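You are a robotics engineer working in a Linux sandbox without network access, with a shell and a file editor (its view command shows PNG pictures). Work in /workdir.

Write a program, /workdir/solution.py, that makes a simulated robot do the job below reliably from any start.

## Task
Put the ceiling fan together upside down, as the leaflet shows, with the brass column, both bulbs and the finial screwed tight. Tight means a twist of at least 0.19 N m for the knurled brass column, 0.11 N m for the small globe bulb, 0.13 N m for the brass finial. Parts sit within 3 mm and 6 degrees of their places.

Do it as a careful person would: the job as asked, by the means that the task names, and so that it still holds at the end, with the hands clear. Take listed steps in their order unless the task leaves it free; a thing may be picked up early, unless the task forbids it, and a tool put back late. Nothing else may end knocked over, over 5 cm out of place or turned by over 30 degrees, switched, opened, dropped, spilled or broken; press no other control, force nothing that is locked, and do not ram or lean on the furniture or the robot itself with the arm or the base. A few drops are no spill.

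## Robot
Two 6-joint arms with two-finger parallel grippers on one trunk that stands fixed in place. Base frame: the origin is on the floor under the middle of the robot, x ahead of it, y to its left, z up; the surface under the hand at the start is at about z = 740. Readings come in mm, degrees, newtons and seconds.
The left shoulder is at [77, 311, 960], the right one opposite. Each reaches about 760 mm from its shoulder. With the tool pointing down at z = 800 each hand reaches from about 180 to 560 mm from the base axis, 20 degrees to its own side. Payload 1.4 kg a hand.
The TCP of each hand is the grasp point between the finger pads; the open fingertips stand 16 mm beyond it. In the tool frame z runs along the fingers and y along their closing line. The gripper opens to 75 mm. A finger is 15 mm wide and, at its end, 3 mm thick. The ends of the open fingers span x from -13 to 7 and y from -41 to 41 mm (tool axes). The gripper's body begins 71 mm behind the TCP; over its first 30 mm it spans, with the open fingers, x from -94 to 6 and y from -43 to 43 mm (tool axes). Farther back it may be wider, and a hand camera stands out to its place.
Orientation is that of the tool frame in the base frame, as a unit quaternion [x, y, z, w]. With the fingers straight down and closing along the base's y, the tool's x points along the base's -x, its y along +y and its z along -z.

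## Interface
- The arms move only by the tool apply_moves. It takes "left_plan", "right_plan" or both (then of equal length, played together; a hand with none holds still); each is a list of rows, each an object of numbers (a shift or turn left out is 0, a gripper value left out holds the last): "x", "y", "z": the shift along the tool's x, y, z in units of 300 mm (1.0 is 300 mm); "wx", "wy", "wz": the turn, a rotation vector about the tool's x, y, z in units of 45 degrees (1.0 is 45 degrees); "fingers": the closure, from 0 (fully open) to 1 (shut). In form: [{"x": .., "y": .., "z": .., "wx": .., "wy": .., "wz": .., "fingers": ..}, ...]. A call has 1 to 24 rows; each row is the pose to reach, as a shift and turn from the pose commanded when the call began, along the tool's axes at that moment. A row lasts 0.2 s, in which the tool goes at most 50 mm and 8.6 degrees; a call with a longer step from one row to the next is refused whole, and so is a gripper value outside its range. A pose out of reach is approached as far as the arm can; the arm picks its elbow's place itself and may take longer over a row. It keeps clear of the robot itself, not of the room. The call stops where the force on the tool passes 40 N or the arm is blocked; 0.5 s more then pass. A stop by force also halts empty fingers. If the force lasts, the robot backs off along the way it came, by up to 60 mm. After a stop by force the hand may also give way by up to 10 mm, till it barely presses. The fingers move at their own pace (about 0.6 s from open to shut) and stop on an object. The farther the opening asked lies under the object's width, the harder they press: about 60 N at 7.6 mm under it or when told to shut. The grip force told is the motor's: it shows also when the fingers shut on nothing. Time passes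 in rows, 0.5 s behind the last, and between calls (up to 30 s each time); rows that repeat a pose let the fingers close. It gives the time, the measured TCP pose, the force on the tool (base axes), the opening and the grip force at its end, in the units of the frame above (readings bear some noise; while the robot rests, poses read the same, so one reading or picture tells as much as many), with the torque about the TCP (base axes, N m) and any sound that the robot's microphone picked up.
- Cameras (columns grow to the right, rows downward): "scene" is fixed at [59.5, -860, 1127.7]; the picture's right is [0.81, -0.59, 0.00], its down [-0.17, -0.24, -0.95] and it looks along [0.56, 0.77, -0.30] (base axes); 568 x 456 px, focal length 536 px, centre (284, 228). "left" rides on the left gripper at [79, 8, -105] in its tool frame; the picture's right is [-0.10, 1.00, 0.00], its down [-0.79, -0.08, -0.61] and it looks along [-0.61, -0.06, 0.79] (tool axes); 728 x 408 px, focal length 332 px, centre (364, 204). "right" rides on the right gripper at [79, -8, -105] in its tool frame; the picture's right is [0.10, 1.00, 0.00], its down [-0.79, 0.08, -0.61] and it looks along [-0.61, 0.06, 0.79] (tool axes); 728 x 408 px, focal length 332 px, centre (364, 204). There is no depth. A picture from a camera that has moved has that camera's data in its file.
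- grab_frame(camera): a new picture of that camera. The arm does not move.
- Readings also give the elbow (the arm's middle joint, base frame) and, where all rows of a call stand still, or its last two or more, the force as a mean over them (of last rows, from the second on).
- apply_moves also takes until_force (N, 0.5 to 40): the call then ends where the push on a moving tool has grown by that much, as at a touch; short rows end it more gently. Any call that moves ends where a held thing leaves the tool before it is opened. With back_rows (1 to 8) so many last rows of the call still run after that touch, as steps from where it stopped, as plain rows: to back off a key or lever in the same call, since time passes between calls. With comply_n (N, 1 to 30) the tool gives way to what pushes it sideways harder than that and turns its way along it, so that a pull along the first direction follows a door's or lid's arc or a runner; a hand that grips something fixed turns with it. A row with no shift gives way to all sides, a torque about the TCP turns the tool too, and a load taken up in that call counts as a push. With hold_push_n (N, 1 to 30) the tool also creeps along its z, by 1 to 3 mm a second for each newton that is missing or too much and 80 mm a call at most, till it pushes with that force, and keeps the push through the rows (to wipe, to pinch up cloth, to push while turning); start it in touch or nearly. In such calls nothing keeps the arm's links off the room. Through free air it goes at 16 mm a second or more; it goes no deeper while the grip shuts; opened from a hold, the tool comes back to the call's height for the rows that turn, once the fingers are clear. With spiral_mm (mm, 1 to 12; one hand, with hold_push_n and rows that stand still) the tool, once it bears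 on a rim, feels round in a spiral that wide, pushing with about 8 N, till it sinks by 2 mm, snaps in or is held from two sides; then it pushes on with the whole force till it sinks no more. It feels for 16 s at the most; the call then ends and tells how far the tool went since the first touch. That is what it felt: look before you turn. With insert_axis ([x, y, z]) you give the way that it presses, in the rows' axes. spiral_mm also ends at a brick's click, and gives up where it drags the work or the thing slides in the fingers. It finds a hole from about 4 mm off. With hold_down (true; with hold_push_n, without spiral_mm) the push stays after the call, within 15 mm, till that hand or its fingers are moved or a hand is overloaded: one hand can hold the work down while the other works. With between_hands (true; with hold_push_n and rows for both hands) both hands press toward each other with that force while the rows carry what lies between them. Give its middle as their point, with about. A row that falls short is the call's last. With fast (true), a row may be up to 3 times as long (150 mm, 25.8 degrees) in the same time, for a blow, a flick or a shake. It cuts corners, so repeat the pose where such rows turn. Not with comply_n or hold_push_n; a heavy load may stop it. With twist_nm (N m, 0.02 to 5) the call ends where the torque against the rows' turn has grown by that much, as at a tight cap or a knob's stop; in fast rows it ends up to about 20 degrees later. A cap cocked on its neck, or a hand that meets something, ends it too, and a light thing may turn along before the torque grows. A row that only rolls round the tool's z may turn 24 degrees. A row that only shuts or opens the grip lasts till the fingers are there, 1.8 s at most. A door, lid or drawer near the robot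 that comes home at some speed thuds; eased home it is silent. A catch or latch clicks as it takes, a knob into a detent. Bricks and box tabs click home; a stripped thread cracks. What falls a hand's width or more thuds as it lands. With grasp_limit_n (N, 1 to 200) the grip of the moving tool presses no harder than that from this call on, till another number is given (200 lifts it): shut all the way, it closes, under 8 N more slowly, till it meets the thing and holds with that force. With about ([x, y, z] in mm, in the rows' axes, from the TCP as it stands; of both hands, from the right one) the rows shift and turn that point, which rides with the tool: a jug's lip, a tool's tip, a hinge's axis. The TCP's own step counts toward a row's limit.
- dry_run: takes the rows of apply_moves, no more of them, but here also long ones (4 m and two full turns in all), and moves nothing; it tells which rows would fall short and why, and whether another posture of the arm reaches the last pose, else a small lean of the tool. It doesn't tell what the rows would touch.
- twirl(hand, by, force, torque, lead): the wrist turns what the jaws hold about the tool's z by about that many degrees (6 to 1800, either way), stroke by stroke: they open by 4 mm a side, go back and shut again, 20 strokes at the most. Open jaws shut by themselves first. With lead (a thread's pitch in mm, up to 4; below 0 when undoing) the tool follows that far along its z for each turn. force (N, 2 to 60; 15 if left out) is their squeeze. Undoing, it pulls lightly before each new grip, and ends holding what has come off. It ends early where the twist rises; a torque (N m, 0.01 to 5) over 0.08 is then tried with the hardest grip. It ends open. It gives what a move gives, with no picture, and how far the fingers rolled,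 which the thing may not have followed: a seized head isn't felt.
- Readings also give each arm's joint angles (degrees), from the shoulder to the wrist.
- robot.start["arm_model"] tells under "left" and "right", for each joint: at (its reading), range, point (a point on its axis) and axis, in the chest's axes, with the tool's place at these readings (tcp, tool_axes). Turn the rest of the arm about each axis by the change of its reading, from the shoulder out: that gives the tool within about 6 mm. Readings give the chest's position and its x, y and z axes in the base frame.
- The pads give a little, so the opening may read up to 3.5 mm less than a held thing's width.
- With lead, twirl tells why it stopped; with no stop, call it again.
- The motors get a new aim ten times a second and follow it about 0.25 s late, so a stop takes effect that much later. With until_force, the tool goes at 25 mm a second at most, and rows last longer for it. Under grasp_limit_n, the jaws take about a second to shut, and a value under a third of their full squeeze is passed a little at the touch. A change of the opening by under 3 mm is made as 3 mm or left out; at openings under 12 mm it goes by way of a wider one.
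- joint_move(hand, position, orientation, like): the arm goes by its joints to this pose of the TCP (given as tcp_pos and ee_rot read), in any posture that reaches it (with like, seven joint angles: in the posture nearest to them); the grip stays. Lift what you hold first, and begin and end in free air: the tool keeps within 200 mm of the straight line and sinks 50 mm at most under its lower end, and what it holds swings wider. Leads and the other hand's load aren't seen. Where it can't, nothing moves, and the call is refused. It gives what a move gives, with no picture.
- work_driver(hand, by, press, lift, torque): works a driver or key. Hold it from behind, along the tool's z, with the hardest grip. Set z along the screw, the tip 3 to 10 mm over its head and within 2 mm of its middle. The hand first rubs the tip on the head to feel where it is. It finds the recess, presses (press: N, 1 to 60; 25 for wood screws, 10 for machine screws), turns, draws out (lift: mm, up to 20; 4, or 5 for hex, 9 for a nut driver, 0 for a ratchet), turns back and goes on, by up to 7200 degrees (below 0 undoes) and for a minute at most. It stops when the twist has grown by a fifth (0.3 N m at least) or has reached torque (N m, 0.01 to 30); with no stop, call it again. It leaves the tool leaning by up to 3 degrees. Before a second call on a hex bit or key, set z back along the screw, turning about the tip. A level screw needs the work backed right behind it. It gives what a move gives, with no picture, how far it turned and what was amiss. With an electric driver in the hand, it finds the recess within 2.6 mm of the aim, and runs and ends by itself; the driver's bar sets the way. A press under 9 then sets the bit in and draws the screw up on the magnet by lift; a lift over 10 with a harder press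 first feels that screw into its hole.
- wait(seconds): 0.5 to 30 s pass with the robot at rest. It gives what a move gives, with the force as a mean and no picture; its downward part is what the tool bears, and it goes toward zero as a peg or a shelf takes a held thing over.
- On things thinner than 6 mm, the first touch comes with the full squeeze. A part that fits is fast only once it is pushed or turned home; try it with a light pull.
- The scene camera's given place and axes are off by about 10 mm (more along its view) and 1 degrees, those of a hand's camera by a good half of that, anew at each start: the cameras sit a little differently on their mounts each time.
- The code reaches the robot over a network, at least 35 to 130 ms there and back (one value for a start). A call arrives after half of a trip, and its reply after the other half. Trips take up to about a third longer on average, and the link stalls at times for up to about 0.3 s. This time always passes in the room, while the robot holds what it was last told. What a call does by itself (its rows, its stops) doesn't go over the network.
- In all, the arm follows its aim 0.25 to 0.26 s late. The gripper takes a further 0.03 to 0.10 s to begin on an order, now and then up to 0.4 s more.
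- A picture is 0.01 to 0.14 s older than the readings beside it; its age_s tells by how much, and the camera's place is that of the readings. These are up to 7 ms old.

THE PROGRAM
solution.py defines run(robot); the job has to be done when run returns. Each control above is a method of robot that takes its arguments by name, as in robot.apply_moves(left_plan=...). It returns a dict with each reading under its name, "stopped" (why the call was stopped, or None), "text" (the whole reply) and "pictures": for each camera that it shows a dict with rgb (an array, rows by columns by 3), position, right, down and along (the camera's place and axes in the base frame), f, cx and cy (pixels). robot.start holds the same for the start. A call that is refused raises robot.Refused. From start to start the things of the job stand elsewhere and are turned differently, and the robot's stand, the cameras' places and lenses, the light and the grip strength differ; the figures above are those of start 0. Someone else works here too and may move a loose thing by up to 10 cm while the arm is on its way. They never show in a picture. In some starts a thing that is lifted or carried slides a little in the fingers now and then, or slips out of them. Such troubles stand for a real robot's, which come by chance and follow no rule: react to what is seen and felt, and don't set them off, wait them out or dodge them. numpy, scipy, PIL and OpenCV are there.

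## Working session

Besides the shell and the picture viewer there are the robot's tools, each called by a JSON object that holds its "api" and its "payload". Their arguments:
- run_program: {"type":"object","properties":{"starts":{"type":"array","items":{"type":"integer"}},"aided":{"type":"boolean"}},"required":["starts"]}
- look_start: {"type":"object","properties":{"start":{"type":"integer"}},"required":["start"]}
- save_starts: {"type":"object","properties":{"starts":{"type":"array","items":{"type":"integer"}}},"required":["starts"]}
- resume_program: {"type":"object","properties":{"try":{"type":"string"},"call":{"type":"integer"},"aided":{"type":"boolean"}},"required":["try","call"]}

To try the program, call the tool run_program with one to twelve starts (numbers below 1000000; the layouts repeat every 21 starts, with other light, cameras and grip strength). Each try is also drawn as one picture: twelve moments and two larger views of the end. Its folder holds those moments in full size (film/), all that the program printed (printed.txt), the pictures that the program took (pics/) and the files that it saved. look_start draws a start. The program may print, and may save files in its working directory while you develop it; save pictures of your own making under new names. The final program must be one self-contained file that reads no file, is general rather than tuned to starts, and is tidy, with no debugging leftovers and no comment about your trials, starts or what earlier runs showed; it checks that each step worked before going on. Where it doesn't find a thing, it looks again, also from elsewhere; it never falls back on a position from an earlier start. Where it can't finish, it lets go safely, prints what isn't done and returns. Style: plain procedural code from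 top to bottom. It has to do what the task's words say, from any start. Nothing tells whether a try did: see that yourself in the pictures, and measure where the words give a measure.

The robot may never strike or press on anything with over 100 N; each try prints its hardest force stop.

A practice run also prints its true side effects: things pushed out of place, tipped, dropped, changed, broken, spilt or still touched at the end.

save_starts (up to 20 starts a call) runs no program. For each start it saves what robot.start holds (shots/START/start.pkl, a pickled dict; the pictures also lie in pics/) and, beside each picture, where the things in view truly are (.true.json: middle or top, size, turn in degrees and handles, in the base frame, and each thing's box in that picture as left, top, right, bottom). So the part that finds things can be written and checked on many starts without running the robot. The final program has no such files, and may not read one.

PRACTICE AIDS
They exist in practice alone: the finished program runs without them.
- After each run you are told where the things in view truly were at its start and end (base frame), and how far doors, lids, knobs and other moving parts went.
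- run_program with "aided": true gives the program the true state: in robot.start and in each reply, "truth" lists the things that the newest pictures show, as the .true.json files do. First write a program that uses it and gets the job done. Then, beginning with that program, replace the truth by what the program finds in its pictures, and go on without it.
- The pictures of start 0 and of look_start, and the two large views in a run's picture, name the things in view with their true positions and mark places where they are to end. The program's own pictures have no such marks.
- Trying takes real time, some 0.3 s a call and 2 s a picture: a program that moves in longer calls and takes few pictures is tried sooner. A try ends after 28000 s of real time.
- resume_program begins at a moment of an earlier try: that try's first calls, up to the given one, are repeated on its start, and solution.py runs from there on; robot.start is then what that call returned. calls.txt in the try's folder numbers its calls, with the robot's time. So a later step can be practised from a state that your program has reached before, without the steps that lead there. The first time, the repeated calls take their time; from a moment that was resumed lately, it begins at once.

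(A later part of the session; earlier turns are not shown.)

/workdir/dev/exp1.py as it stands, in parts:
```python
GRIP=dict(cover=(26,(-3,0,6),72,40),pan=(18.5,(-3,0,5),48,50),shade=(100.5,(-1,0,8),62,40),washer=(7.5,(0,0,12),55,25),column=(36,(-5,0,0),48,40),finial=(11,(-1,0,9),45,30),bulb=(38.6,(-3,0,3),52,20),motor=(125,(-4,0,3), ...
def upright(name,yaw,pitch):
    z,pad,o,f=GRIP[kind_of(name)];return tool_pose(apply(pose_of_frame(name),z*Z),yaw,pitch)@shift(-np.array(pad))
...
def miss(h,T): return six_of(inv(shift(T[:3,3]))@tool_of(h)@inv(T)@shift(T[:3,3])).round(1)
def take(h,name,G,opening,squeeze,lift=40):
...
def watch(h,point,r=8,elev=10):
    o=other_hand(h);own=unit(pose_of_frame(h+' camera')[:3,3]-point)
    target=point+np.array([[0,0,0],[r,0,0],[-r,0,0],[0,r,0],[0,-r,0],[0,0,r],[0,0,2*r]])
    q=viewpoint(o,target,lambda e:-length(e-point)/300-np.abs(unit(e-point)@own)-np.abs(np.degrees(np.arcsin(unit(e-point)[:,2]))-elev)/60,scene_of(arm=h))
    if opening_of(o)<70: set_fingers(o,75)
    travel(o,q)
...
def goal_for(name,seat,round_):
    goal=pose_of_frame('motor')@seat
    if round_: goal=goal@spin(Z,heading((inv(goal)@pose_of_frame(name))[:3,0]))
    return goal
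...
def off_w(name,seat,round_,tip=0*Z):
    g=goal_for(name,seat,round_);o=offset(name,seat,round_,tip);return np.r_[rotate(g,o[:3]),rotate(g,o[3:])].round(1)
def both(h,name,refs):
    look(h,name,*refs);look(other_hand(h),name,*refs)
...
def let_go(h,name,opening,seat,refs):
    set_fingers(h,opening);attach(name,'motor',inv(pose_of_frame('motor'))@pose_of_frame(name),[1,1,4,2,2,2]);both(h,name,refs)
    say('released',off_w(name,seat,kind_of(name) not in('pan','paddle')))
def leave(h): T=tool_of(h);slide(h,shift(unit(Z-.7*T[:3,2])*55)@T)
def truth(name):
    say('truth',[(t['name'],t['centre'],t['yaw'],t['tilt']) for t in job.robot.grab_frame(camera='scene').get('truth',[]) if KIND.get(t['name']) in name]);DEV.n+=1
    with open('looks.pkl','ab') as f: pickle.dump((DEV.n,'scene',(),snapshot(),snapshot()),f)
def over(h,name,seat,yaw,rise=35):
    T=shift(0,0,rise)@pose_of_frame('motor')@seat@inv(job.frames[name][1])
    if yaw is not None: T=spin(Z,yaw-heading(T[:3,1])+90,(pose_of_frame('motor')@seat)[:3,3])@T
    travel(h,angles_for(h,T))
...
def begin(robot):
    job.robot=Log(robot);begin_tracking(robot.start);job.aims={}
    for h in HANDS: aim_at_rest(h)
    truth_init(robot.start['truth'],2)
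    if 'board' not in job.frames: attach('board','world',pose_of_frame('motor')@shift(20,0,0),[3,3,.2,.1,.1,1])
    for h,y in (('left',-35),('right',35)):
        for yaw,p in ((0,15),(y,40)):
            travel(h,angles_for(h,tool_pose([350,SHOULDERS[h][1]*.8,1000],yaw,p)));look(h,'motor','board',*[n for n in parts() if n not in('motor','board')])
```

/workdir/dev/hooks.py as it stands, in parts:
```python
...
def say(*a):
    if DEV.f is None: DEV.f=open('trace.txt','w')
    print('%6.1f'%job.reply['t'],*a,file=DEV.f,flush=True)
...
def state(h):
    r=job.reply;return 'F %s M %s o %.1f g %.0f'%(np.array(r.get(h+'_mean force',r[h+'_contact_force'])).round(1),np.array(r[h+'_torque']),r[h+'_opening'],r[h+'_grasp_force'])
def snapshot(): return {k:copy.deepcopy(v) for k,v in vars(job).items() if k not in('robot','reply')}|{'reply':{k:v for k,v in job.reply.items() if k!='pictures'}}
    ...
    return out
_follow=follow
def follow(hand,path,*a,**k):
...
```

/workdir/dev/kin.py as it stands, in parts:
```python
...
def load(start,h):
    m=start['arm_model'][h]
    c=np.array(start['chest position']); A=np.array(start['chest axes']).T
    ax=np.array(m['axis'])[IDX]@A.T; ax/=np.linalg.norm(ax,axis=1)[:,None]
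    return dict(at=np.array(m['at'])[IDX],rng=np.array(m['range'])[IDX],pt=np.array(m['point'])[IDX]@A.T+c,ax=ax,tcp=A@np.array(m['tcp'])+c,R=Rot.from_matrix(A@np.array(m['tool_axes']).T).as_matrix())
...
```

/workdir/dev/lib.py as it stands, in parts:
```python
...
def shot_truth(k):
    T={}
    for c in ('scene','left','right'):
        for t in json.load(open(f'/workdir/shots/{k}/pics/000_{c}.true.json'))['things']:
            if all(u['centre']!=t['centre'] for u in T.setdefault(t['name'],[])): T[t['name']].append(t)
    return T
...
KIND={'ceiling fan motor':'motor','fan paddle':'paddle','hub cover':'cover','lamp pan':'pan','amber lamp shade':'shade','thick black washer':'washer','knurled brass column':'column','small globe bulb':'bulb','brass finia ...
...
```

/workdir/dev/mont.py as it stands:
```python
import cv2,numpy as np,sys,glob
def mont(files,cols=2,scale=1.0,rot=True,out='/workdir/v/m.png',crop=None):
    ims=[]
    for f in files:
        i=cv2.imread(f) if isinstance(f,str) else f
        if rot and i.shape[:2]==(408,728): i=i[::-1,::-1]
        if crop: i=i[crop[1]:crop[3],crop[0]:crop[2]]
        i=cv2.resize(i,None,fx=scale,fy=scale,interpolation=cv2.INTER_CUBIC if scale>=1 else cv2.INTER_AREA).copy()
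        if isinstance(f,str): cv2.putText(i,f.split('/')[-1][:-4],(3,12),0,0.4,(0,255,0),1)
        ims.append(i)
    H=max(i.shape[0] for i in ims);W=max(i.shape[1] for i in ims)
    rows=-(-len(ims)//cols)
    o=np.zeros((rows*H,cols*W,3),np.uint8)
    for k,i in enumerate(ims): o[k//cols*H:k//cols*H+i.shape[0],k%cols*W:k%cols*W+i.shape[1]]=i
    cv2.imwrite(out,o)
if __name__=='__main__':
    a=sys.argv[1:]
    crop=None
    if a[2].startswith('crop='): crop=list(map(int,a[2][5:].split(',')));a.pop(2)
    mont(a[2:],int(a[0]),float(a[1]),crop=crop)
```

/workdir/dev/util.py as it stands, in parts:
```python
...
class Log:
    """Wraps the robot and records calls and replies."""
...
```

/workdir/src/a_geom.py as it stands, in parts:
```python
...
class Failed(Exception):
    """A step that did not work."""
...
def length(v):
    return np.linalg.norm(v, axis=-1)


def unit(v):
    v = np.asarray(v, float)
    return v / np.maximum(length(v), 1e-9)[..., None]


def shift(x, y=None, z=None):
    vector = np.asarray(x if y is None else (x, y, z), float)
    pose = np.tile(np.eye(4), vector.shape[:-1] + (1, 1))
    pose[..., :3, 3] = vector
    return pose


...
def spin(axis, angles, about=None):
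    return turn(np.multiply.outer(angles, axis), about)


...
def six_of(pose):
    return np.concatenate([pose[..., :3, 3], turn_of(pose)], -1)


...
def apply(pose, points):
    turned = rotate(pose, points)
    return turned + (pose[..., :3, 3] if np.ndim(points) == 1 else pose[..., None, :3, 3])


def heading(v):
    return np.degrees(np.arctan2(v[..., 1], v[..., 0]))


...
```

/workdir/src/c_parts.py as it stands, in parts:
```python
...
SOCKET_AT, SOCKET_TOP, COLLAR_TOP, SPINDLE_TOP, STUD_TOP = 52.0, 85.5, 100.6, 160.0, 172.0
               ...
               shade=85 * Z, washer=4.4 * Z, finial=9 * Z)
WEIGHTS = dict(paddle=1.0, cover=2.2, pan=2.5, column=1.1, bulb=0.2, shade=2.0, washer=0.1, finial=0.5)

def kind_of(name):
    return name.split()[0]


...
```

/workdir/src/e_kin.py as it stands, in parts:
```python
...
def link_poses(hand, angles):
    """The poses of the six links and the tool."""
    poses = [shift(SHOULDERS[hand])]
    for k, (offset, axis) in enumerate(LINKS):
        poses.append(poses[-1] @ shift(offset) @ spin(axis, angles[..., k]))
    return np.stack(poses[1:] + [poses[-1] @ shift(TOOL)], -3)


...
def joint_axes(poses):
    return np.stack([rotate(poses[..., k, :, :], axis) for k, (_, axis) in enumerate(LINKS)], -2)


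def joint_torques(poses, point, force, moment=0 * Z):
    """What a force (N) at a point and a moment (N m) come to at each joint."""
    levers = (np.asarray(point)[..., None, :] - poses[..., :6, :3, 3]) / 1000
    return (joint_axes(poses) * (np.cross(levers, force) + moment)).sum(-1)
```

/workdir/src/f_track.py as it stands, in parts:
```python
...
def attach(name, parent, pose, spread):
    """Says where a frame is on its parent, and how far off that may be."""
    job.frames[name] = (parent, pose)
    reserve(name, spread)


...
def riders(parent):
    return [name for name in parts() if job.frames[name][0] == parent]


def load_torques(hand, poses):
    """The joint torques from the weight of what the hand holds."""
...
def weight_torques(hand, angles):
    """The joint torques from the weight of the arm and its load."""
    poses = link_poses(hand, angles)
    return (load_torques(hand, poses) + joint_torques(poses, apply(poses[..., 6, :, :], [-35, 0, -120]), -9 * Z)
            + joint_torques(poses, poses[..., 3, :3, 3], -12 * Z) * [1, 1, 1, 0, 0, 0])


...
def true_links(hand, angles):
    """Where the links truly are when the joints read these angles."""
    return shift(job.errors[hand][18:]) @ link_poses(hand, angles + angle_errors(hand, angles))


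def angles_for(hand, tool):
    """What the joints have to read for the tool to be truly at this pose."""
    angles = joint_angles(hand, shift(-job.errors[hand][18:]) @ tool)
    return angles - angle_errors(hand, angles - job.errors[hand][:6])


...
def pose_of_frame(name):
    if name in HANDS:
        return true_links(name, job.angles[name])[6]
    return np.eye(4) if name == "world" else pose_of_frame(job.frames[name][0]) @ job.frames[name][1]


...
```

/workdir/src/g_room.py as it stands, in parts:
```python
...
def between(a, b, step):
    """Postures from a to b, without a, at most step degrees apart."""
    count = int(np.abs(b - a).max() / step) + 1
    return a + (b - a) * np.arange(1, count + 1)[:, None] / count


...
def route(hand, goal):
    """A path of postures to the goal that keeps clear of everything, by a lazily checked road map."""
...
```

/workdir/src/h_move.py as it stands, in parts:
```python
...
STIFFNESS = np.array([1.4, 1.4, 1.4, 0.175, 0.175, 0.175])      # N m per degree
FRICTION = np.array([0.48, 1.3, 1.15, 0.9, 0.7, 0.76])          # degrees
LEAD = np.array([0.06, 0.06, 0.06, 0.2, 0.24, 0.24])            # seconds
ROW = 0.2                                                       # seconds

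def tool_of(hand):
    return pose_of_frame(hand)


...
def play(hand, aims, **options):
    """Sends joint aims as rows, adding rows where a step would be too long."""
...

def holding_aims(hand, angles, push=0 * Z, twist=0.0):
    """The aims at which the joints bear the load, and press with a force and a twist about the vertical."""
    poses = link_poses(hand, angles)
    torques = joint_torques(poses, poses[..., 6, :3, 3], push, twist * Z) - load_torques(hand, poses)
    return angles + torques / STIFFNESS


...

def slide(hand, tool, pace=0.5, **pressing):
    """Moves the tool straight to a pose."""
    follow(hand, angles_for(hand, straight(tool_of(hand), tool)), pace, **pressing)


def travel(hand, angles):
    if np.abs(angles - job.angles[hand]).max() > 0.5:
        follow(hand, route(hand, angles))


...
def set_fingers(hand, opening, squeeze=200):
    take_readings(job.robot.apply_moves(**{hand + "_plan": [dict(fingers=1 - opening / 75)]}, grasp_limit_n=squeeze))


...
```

View /workdir/v/m.png

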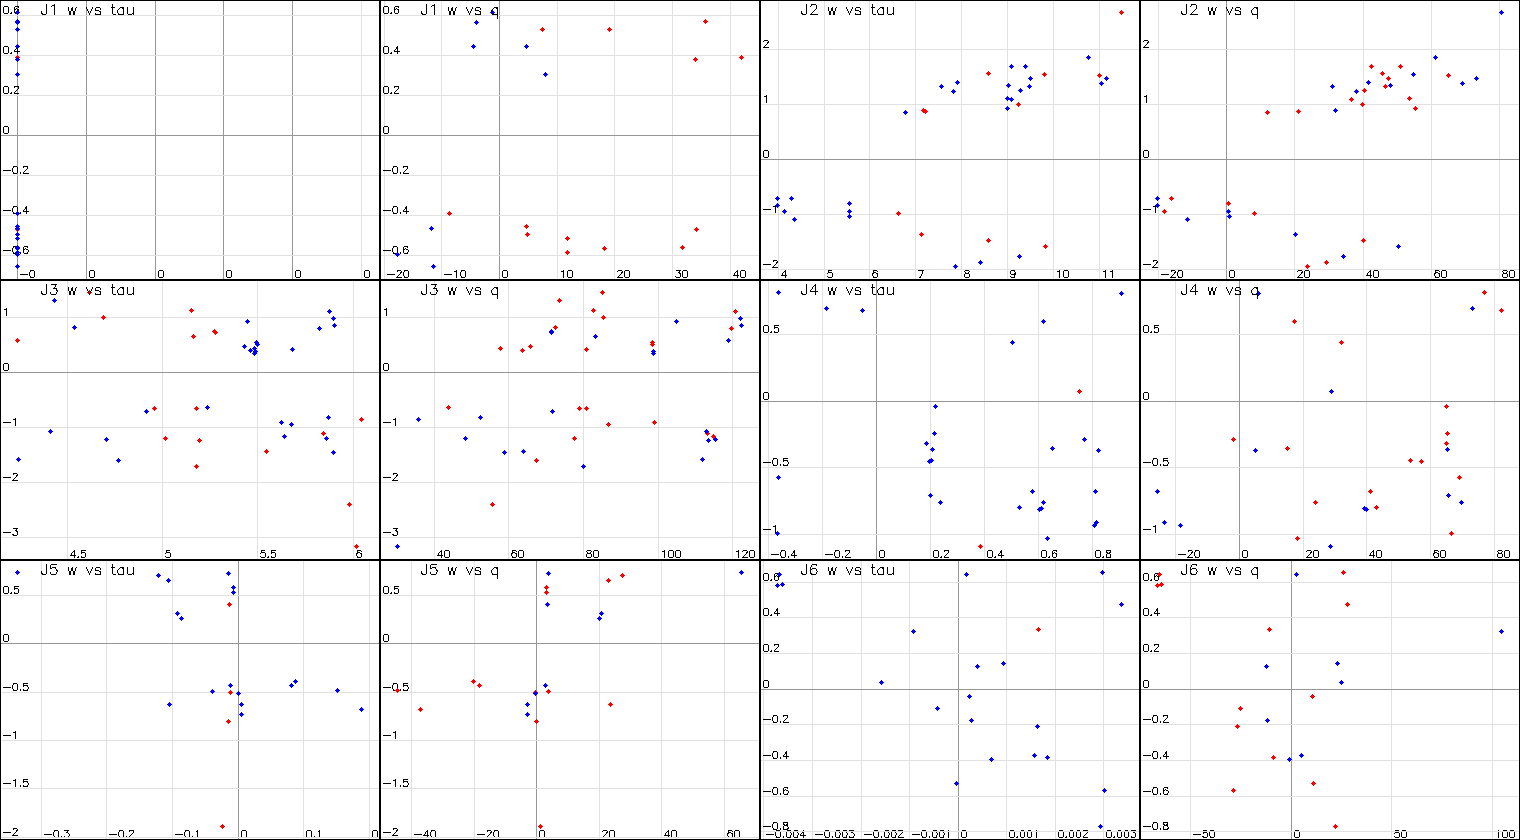

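```bash
cd /workdir; python - <<'E'
import re
p='src/h_move.py';s=open(p).read()
s=s.replace('''FRICTION = np.array([0.48, 1.3, 1.15, 0.9, 0.7, 0.76])          # degrees
LEAD = np.array([0.06, 0.06, 0.06, 0.2, 0.24, 0.24])            # seconds
''','''FRICTION = np.array([0.5, 0.05, 0.3, 0.65, 0.62, 0.6])          # degrees
LOAD_FRICTION = np.array([0, 0.155, 0.13, 0.15, 0.15, 0])       # degrees per N m
SAG = np.array([0, -0.15, -0.2, 0.1, 0, 0])                     # degrees
LEAD = np.array([0.06, 0.06, 0.06, 0.18, 0.2, 0.2])             # seconds
''')
a=s.index('def holding_aims');b=s.index('def slide')
s=s[:a]+'''def drive(hand, angles, push=0 * Z, twist=0.0, free=True):
    """Takes the joints through one posture a row, pressing with a force and a twist about the vertical.

    It leaves them at rest. After a free move it learns how much more lead each joint needs hereabouts.
    """
    moves = np.diff(np.vstack([job.angles[hand], angles]), axis=0)
    sides, run = np.sign(moves.round(3)) * (np.abs(moves).sum(0) > 0.15), np.abs(moves[0])
    for k in range(1, len(sides)):
        sides[k] = np.where(sides[k], sides[k], sides[k - 1])
        run = np.abs(moves[k]) + run * (sides[k] == sides[k - 1])
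    more = job.more_lead[hand] * np.exp(-np.abs(angles - job.angles[hand]) / 30)[:, None]
    poses = link_poses(hand, angles)
    torques = joint_torques(poses, poses[:, 6, :3, 3], push, twist * Z) - load_torques(hand, poses)
    resting = angles + torques / STIFFNESS + SAG + more.mean(1)
    friction = FRICTION + LOAD_FRICTION * np.abs(weight_torques(hand, angles)) + (more[:, 1] - more[:, 0]) / 2
    moving = resting + friction * sides
    speeds = (moves + np.vstack([moves[1:], np.zeros(6)])) / 2 / ROW
    job.more_lead[hand] = more[-1]
    play(hand, np.vstack([moving + LEAD * speeds, moving[-1], moving[-1], resting[-1]]))
    if free:
        more[-1, (sides[-1] > 0) * 1, range(6)] += 0.85 * (angles[-1] - job.angles[hand]).clip(-0.7, 0.7) * (run > 0.55)
        job.more_lead[hand] = more[-1].clip(-1, 1)


def follow(hand, path, pace=1.0, **options):
    """Moves through a path of postures, easing in and out."""
    corners = np.vstack([job.angles[hand], path])
    path = np.vstack([corners[0]] + [between(a, b, 2.0) for a, b in zip(corners, corners[1:])])
    tools = link_poses(hand, path)[:, 6]
    steps = six_of(inv(tools[:-1]) @ tools[1:])
    rows = np.maximum.reduce([length(steps[:, :3]) / 34, length(steps[:, 3:]) / 6.5, np.abs(np.diff(path, axis=0)).max(1) / 8])
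    gone = np.r_[0, np.cumsum(rows + 1e-6)] / pace
    count = int(gone[-1]) + 2
    speed = np.minimum(np.minimum(np.arange(count) + 0.7, np.arange(count)[::-1] + 0.5) / 2, 1)
    marks = np.cumsum(speed) / speed.sum() * gone[-1]
    drive(hand, np.array([np.interp(marks, gone, joint) for joint in path.T]).T, **options)


def settle(hand, goal, joints=(0, 1, 2, 3, 4, 5)):
    """Backs these joints off and brings them to a nearby goal from above, the same way each time."""
    chosen = np.isin(range(6), joints)
    backs = np.outer([0.7, 1, 0.6, 0.25, 0], [0.6, 0.8, 0.8, 1.0, 1.0, 1.0])
    drive(hand, np.where(chosen, goal - backs, job.angles[hand]))


'''+s[b:]
s=s.replace('pace=0.5, **pressing','pace=0.5, **options').replace('pace, **pressing)','pace, **options)').replace('follow(hand, route(hand, angles))','follow(hand, route(hand, angles), free=False)')
open(p,'w').write(s)
p='src/c_parts.py';s=open(p).read()
s=s.replace('paddle=1.0, cover=2.2, pan=2.5, column=1.1, bulb=0.2, shade=2.0, washer=0.1, finial=0.5','paddle=0.9, cover=1.4, pan=1.6, column=0.9, bulb=0.2, shade=1.4, washer=0.1, finial=0.4')
open(p,'w').write(s)
p='dev/hooks.py';s=open(p).read()
s=s[:s.index('_follow=follow')]+'''_drive=drive
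def drive(hand,angles,*a,**k):
    q0=job.angles[hand];m=job.more_lead[hand].copy();_drive(hand,angles,*a,**k)
    with open('moves.pkl','ab') as f: pickle.dump((hand,q0,angles,m,k,job.angles[hand],weight_torques(hand,job.angles[hand]),riders(hand)),f)
def checkpoint(label):
    with open('state_%s.pkl'%label,'wb') as f: pickle.dump((job.robot.n,snapshot()),f)
    say('CHECKPOINT',label,'call',job.robot.n)
def resume(robot,run,label):
    n,s=pickle.load(open('/workdir/runs/%s/state_%s.pkl'%(run,label),'rb'))
    for k,v in s.items(): setattr(job,k,v)
    job.robot=Log(robot);job.robot.n=n
'''
open(p,'w').write(s)
E
cat > dev/exp2.py <<'E'
def line_up(h,name,entry,rnd,refs,tip=0*Z,hover=7,tol=.4):
    def target():
        g=goal_for(name,entry,rnd);q=angles_for(h,g@inv(job.frames[name][1]));P=true_links(h,q);p=apply(g,tip)
        J=np.radians(np.cross(joint_axes(P),p-P[:6,:3,3])).T;return q+np.eye(6)[1]*hover/J[2,1],J
    follow(h,[target()[0]-[.6,.8,.8,1,1,1]],.3);both(h,name,refs)
    for k in range(3):
        q,J=target();settle(h,q);e=job.angles[h]-q;say('settled',e,J@e,off_w(name,entry,rnd,tip))
        if length((J@e)[:2])<2 and abs((J@e)[2])<3 and np.abs(e).max()<.6: break
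    both(h,name,refs)
    for k in range(6):
        P=true_links(h,job.angles[h]);p=apply(pose_of_frame(name),tip);J=np.radians(np.cross(joint_axes(P),p-P[:6,:3,3])).T
        d=np.linalg.solve(J[:,[1,3,4]],apply(goal_for(name,entry,rnd),tip)-p)
        E=J[:2,3:5]-np.outer(J[:2,1],J[2,3:5])/J[2,1];e=E@d[1:];say('fine',off_w(name,entry,rnd,tip),e)
        if length(e)<tol: break
        settle(h,job.angles[h]+np.r_[0,0,0,d[1:],0],[j for j in (3,4) if length(E[:,j-3])*abs(d[j-2])>tol*.6])
    return J
def sink(h,J,mm,push=0):
    q=job.angles[h];n=3+int(mm/6);drive(h,q+np.outer(np.arange(1,n+1)/n,np.eye(6)[1])*mm/-J[2,1],push=-push*Z,free=False)
def rub(h,J,width=2.5,reach=4,below=2.5,sweeps=8):
    A=J[:,[1,3,4]];out=unit(-J[:,3]*[1,1,0]);side=np.cross(Z,out);u=np.arange(1,3*sweeps+1)/3
    way=np.outer(u/sweeps*reach,out)+np.outer(width*2/np.pi*np.arcsin(np.sin(u*np.pi)),side)-below*Z
    rows=np.tile(job.angles[h],(len(u),1));rows[:,[1,3,4]]+=np.linalg.solve(A,way.T).T;drive(h,rows,push=-1*Z,free=False)
def enter(h,name,entry,rnd,refs,depth,tip=0*Z,**k):
    for attempt in range(4):
        J=line_up(h,name,entry,rnd,refs,tip,**k)
        for i in range(2):
            o=off_w(name,entry,rnd,tip)
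            if o[2]<-.7*depth: break
            sink(h,J,o[2]+depth);say('sunk',off_w(name,entry,rnd,tip),state(h))
            if off_w(name,entry,rnd,tip)[2]>-2: break
        if off_w(name,entry,rnd,tip)[2]>-2.5:
            rub(h,J,reach=2,sweeps=6);say('rubbed',off_w(name,entry,rnd,tip),state(h))
        both(h,name,refs);o=off_w(name,entry,rnd,tip);say('   seen',o)
        if o[2]<-2.5 and length(o[:2])<5: return
        slide(h,shift(0,0,18)@tool_of(h),.3)
    raise Failed('no entry')
def lower(h,name,seat,rnd,step=20):
    for i in range(9):
        o=off_w(name,seat,rnd);level=max(o[2]-step,-2)
        slide(h,shift(0,0,level)@goal_for(name,seat,rnd)@inv(job.frames[name][1]),.15,push=-1*Z,free=False);n=off_w(name,seat,rnd);say('down',level,n,state(h))
        if n[2]<1 or n[2]>o[2]-2: break
def stack(h,name,z,pitch,yaw,pyaw,top=STUD_TOP,refs=('motor',)):
    k=kind_of(name);rnd=k!='pan'
    take(h,name,upright(name,heading(pose_of_frame(name)[:3,3]-SHOULDERS[h]) if yaw is None else yaw,pitch),*GRIP[k][2:])
    entry=shift(0,0,top)@spin(Z,0 if rnd else 90*round(heading((inv(pose_of_frame('motor'))@pose_of_frame(name))[:3,0])/90))
    over(h,name,entry,pyaw,30);watch(h,apply(pose_of_frame('motor'),top*Z));both(h,name,refs)
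    enter(h,name,entry,rnd,refs,8)
    seat=shift(0,0,z-top)@entry;lower(h,name,seat,rnd)
    both(h,name,refs);say('seen',off_w(name,seat,rnd));let_go(h,name,GRIP[k][2],seat,refs);leave(h);truth([k,'motor']);checkpoint(k)
def swing(h,axis,by,pace,push,drop=0,twist=0):
    T=tool_of(h);n=int(abs(by)/3)+1;u=np.arange(1,n+1)/n
    follow(h,angles_for(h,shift(np.outer(u*drop,-Z))@spin(Z,by*u,axis)@T),pace,push=-push*Z,twist=twist,free=False)
def screw(h,name,seat,refs,yaws,pitch,strokes,push=2,opening=None,squeeze=None):
    k=kind_of(name);axis=(pose_of_frame('motor')@seat)[:3,3]
    for i in range(strokes):
        y0=heading(tool_of(h)[:3,1])-90
        swing(h,axis,yaws[1]-y0,.7,push);say(' stroke',i,'yaw %.1f of %.1f'%(heading(tool_of(h)[:3,1])-90,yaws[1]),off_w(name,seat,True),state(h),job.reply['text'].split('sound')[1:])
        both(h,name,refs);say('   seen',off_w(name,seat,True))
        let_go(h,name,opening or GRIP[k][2]-10,seat,refs)
        truth([k,'motor']);checkpoint('stroke%d'%i)
        if length(off_w(name,seat,True)[3:])>10: raise Failed('tilted')
        ys=np.linspace(heading(tool_of(h)[:3,1])-90,yaws[0],12)[1:];follow(h,angles_for(h,upright(name,ys,pitch)),.9);say('back',miss(h,upright(name,yaws[0],pitch)))
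        set_fingers(h,0,squeeze or GRIP[k][3]);say('regripped',miss(h,upright(name,yaws[0],pitch)),state(h));attach(name,h,inv(tool_of(h))@pose_of_frame(name),[1,1,1,1,1,1])
E
sed -i "s/job.robot=Log(robot);begin_tracking(robot.start);job.aims={}/job.robot=Log(robot);begin_tracking(robot.start);job.aims={};job.more_lead={h:np.zeros((2,6)) for h in HANDS}/" dev/exp1.py
cat > solution.py <<'E'
import sys
sys.path.insert(0,'/workdir/dev')
exec(open('/workdir/dev/lib.py').read())
for f in ('hooks','exp1','exp2'): exec(compile(open('/workdir/dev/%s.py'%f).read(),f,'exec'))
def run(robot):
    begin(robot);k=int(os.getcwd().split('start')[-1])
    try:
        stack('left','cover',COLLAR_TOP,50,None,-30)
        stack('left','pan',COLLAR_TOP+33.8,50,0,None,refs=('motor','cover'))
        h='left';take(h,'column',upright('column',heading(pose_of_frame('column')[:3,3]-SHOULDERS[h]),48),48,60)
        entry=shift(0,0,STUD_TOP);over(h,'column',entry,-5,25);watch(h,apply(pose_of_frame('motor'),(STUD_TOP+10)*Z),elev=20);both(h,'column',['motor','pan'])
        J=line_up(h,'column',entry,True,['motor','pan']);checkpoint('hover')
        for i in range(2): sink(h,J,off_w('column',entry,True)[2]+5 if i==0 else 3);say('sunk',off_w('column',entry,True),state(h))
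        both(h,'column',['motor','pan']);say('   seen',off_w('column',entry,True));truth(['column']);checkpoint('on')
        screw(h,'column',shift(0,0,160.3),['motor','pan'],(5,-70),50,12,squeeze=20)
    except Failed as e: print('failed',e)
E
grep -h -A0 motor /dev/null; python - <<'E'
import sys;sys.path.insert(0,'/workdir/dev')
from lib import *
for k in range(21):
    T=shot_truth(k);print(k,[(KIND[n],t[0]['centre'][:2]) for n,t in T.items() if KIND.get(n) in('motor','cover','pan')])
E
```

```text
0 [('motor', [565.0, 0.0]), ('cover', [565.0, 185.0]), ('pan', [740.0, 390.0])]
1 [('motor', [563.0, -44.0]), ('cover', [564.0, 141.0]), ('pan', [740.0, 345.0])]
2 [('motor', [565.0, -50.0]), ('cover', [565.0, 135.0]), ('pan', [743.0, 397.0])]
3 [('motor', [543.0, -52.0]), ('cover', [566.0, 140.0]), ('pan', [738.0, 348.0])]
4 [('motor', [565.0, -50.0]), ('cover', [565.0, 135.0]), ('pan', [740.0, 340.0])]
5 [('motor', [563.0, -46.0]), ('cover', [561.0, 139.0]), ('pan', [734.0, 346.0])]
6 [('motor', [515.0, 0.0]), ('cover', [447.0, 181.0]), ('pan', [690.0, 390.0])]
7 [('motor', [565.0, -50.0]), ('cover', [565.0, 135.0]), ('pan', [740.0, 340.0])]
8 [('motor', [519.0, -14.0]), ('cover', [513.0, 170.0]), ('pan', [682.0, 381.0])]
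9 [('motor', [565.0, -50.0]), ('cover', [565.0, 135.0]), ('pan', [740.0, 340.0])]
10 [('motor', [565.0, -37.0]), ('cover', [491.0, 136.0]), ('pan', [735.0, 355.0])]
11 [('motor', [565.0, -50.0]), ('cover', [565.0, 135.0]), ('pan', [740.0, 340.0])]
12 [('motor', [515.0, 1.0]), ('cover', [512.0, 186.0]), ('pan', [684.0, 394.0])]
13 [('motor', [565.0, -50.0]), ('cover', [565.0, 135.0]), ('pan', [740.0, 340.0])]
14 [('motor', [565.0, -50.0]), ('cover', [565.0, 135.0]), ('pan', [740.0, 340.0])]
15 [('motor', [515.0, 0.0]), ('cover', [515.0, 185.0]), ('pan', [690.0, 390.0])]
16 [('motor', [555.0, -70.0]), ('cover', [565.0, 135.0]), ('pan', [740.0, 340.0])]
17 [('motor', [515.0, 0.0]), ('cover', [515.0, 185.0]), ('pan', [690.0, 390.0])]
18 [('motor', [565.0, -50.0]), ('cover', [565.0, 135.0]), ('pan', [740.0, 340.0])]
19 [('motor', [565.0, -50.0]), ('cover', [565.0, 135.0]), ('pan', [740.0, 340.0])]
20 [('motor', [515.0, -10.0]), ('cover', [516.0, 175.0]), ('pan', [693.0, 378.0])]
```

{"api": "run_program", "payload": {"starts": [15,17,12,8], "aided": true}}

```text
start 15: the program ran to its end; ended at 318 s after 223 calls; force stops 0; side effects: fan column is still touched; picture: runs/012_start15/film.png
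truly, at the start (base frame, mm): ceiling fan motor middle [515.0, 0.0, 835.0], turned -90.0 degrees; fan paddle middle [457.0, 450.0, 764.0], turned 0.0 degrees; fan paddle middle [457.0, 325.0, 764.0], turned 0.0 degrees; fan paddle middle [457.0, -325.0, 764.0], turned 0.0 degrees; fan paddle middle [457.0, -450.0, 764.0], turned 0.0 degrees; hub cover middle [515.0, 185.0, 766.0], turned -90.0 degrees; lamp pan middle [690.0, 390.0, 762.0], turned -90.0 degrees; amber lamp shade middle [714.0, -389.0, 801.0], turned 148.0 degrees; thick black washer middle [360.0, -54.0, 753.0], turned -143.0 degrees; knurled brass column middle [345.0, 45.0, 799.0], turned -90.0 degrees; small globe bulb middle [503.0, -250.0, 761.0], turned -54.0 degrees; small globe bulb middle [677.0, -194.0, 761.0], turned 22.0 degrees; brass finial middle [341.0, -135.0, 761.0], turned -150.0 degrees
truly, at the end (base frame, mm): ceiling fan motor middle [515.0, 0.0, 835.0], turned -90.0 degrees; fan paddle middle [457.0, 450.0, 764.0], turned 0.0 degrees; fan paddle middle [457.0, 325.0, 764.0], turned 0.0 degrees; fan paddle middle [457.0, -325.0, 764.0], turned 0.0 degrees; fan paddle middle [457.0, -450.0, 764.0], turned 0.0 degrees; hub cover middle [515.0, 0.0, 867.0], turned -105.0 degrees; lamp pan middle [515.0, 0.0, 897.0], turned -90.0 degrees; amber lamp shade middle [714.0, -389.0, 801.0], turned 148.0 degrees; thick black washer middle [360.0, -54.0, 753.0], turned -143.0 degrees; knurled brass column middle [515.0, 0.0, 966.0], turned 139.0 degrees; small globe bulb middle [503.0, -250.0, 761.0], turned -54.0 degrees; small globe bulb middle [677.0, -194.0, 761.0], turned 22.0 degrees; brass finial middle [341.0, -135.0, 761.0], turned -150.0 degrees; tan felt board middle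 [535.0, 0.0, 756.0], turned -90.0 degrees; ceiling fan leaflet middle [926.0, -30.0, 873.0], turned -92.0 degrees

start 17: the program ran to its end; ended at 241 s after 174 calls; force stops 0; side effects: fan pan is still touched; picture: runs/012_start17/film.png
truly, at the start (base frame, mm): ceiling fan motor middle [515.0, 0.0, 835.0], turned -90.0 degrees; fan paddle middle [457.0, 450.0, 764.0], turned 0.0 degrees; fan paddle middle [457.0, 325.0, 764.0], turned 0.0 degrees; fan paddle middle [457.0, -325.0, 764.0], turned 0.0 degrees; fan paddle middle [457.0, -450.0, 764.0], turned 0.0 degrees; hub cover middle [515.0, 185.0, 766.0], turned -90.0 degrees; lamp pan middle [690.0, 390.0, 762.0], turned -90.0 degrees; amber lamp shade middle [727.0, -340.0, 801.0], turned 19.0 degrees; thick black washer middle [312.0, -26.0, 753.0], turned 169.0 degrees; knurled brass column middle [345.0, 45.0, 799.0], turned -90.0 degrees; small globe bulb middle [459.0, -225.0, 761.0], turned 158.0 degrees; small globe bulb middle [667.0, -55.0, 761.0], turned 2.0 degrees; brass finial middle [332.0, -121.0, 761.0], turned 49.0 degrees; tan felt board middle [535.0, 0.0, 756.0], turned -90.0 degrees
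truly, at the end (base frame, mm): ceiling fan motor middle [515.0, 0.0, 835.0], turned -90.0 degrees; fan paddle middle [457.0, 450.0, 764.0], turned 0.0 degrees; fan paddle middle [457.0, 325.0, 764.0], turned 0.0 degrees; fan paddle middle [457.0, -325.0, 764.0], turned 0.0 degrees; fan paddle middle [457.0, -450.0, 764.0], turned 0.0 degrees; hub cover middle [516.0, -1.0, 867.0], turned -105.0 degrees; lamp pan middle [516.0, -1.0, 897.0], turned -90.0 degrees; amber lamp shade middle [727.0, -340.0, 801.0], turned 19.0 degrees; knurled brass column middle [472.0, -53.0, 899.0], turned 32.0 degrees; small globe bulb middle [459.0, -225.0, 761.0], turned 158.0 degrees; small globe bulb middle [667.0, -55.0, 761.0], turned 2.0 degrees; brass finial middle [332.0, -121.0, 761.0], turned 49.0 degrees; tan felt board middle [535.0, 0.0, 756.0], turned -90.0 degrees; ceiling fan leaflet middle [914.0, 25.0, 873.0], turned -91.0 degrees
failed tilted

start 12: the program ran to its end; ended at 324 s after 228 calls; force stops 0; side effects: fan column is still touched; picture: runs/012_start12/film.png
truly, at the start (base frame, mm): ceiling fan motor middle [515.0, 1.0, 835.0], turned -89.0 degrees; fan paddle middle [450.0, 450.0, 764.0], turned 1.0 degrees; fan paddle middle [452.0, 325.0, 764.0], turned 1.0 degrees; fan paddle middle [462.0, -325.0, 764.0], turned 1.0 degrees; fan paddle middle [464.0, -450.0, 764.0], turned 1.0 degrees; hub cover middle [512.0, 186.0, 766.0], turned -89.0 degrees; lamp pan middle [684.0, 394.0, 762.0], turned -89.0 degrees; amber lamp shade middle [696.0, -386.0, 801.0], turned -89.0 degrees; thick black washer middle [332.0, -42.0, 753.0], turned 159.0 degrees; knurled brass column middle [344.0, 43.0, 799.0], turned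 -89.0 degrees; small globe bulb middle [407.0, -213.0, 761.0], turned -128.0 degrees; small globe bulb middle [540.0, -165.0, 761.0], turned -117.0 degrees; brass finial middle [492.0, -115.0, 761.0], turned -27.0 degrees; tan felt board middle [535.0, 1.0, 756.0], turned -89.0 degrees
truly, at the end (base frame, mm): ceiling fan motor middle [515.0, 1.0, 835.0], turned -89.0 degrees; fan paddle middle [450.0, 450.0, 764.0], turned 1.0 degrees; fan paddle middle [452.0, 325.0, 764.0], turned 1.0 degrees; fan paddle middle [462.0, -325.0, 764.0], turned 1.0 degrees; fan paddle middle [464.0, -450.0, 764.0], turned 1.0 degrees; hub cover middle [515.0, 0.0, 867.0], turned -105.0 degrees; lamp pan middle [516.0, 1.0, 897.0], turned -89.0 degrees; amber lamp shade middle [696.0, -386.0, 801.0], turned -89.0 degrees; thick black washer middle [332.0, -42.0, 753.0], turned 159.0 degrees; knurled brass column middle [515.0, 1.0, 966.0], turned 135.0 degrees; small globe bulb middle [407.0, -213.0, 761.0], turned -128.0 degrees; small globe bulb middle [540.0, -165.0, 761.0], turned -117.0 degrees; brass finial middle [492.0, -115.0, 761.0], turned -27.0 degrees; tan felt board middle [535.0, 1.0, 756.0], turned -89.0 degrees; ceiling fan leaflet middle [919.0, -56.0, 873.0], turned -92.0 degrees

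start 8: the program ran to its end; ended at 229 s after 166 calls; force stops 0; side effects: fan pan is still touched; picture: runs/012_start8/film.png
truly, at the start (base frame, mm): ceiling fan motor middle [519.0, -14.0, 835.0], turned -88.0 degrees; fan paddle middle [447.0, 434.0, 764.0], turned 2.0 degrees; fan paddle middle [451.0, 309.0, 764.0], turned 2.0 degrees; fan paddle middle [470.0, -341.0, 764.0], turned 2.0 degrees; fan paddle middle [474.0, -466.0, 764.0], turned 2.0 degrees; hub cover middle [513.0, 170.0, 766.0], turned -88.0 degrees; lamp pan middle [682.0, 381.0, 762.0], turned -88.0 degrees; amber lamp shade middle [706.0, -399.0, 801.0], turned -88.0 degrees; thick black washer middle [359.0, 109.0, 753.0], turned -144.0 degrees; knurled brass column middle [348.0, 25.0, 799.0], turned -88.0 degrees; small globe bulb middle [482.0, -225.0, 761.0], turned 151.0 degrees; small globe bulb middle [658.0, -145.0, 761.0], turned -77.0 degrees; brass finial middle [428.0, -136.0, 761.0], turned 66.0 degrees; tan felt board middle [539.0, -14.0, 756.0], turned -88.0 degrees
truly, at the end (base frame, mm): ceiling fan motor middle [519.0, -14.0, 835.0], turned -89.0 degrees; fan paddle middle [447.0, 434.0, 764.0], turned 2.0 degrees; fan paddle middle [451.0, 309.0, 764.0], turned 2.0 degrees; fan paddle middle [470.0, -341.0, 764.0], turned 2.0 degrees; fan paddle middle [474.0, -466.0, 764.0], turned 2.0 degrees; hub cover middle [519.0, -15.0, 867.0], turned -102.0 degrees; lamp pan middle [519.0, -14.0, 897.0], turned -85.0 degrees; amber lamp shade middle [706.0, -399.0, 801.0], turned -88.0 degrees; thick black washer middle [359.0, 109.0, 753.0], turned -144.0 degrees; knurled brass column middle [519.0, -14.0, 968.0], turned 80.0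 degrees; small globe bulb middle [482.0, -226.0, 761.0], turned 151.0 degrees; small globe bulb middle [658.0, -145.0, 761.0], turned -77.0 degrees; brass finial middle [428.0, -136.0, 761.0], turned 66.0 degrees; tan felt board middle [539.0, -14.0, 756.0], turned -88.0 degrees; ceiling fan leaflet middle [939.0, 16.0, 873.0], turned -90.0 degrees
failed tilted
```

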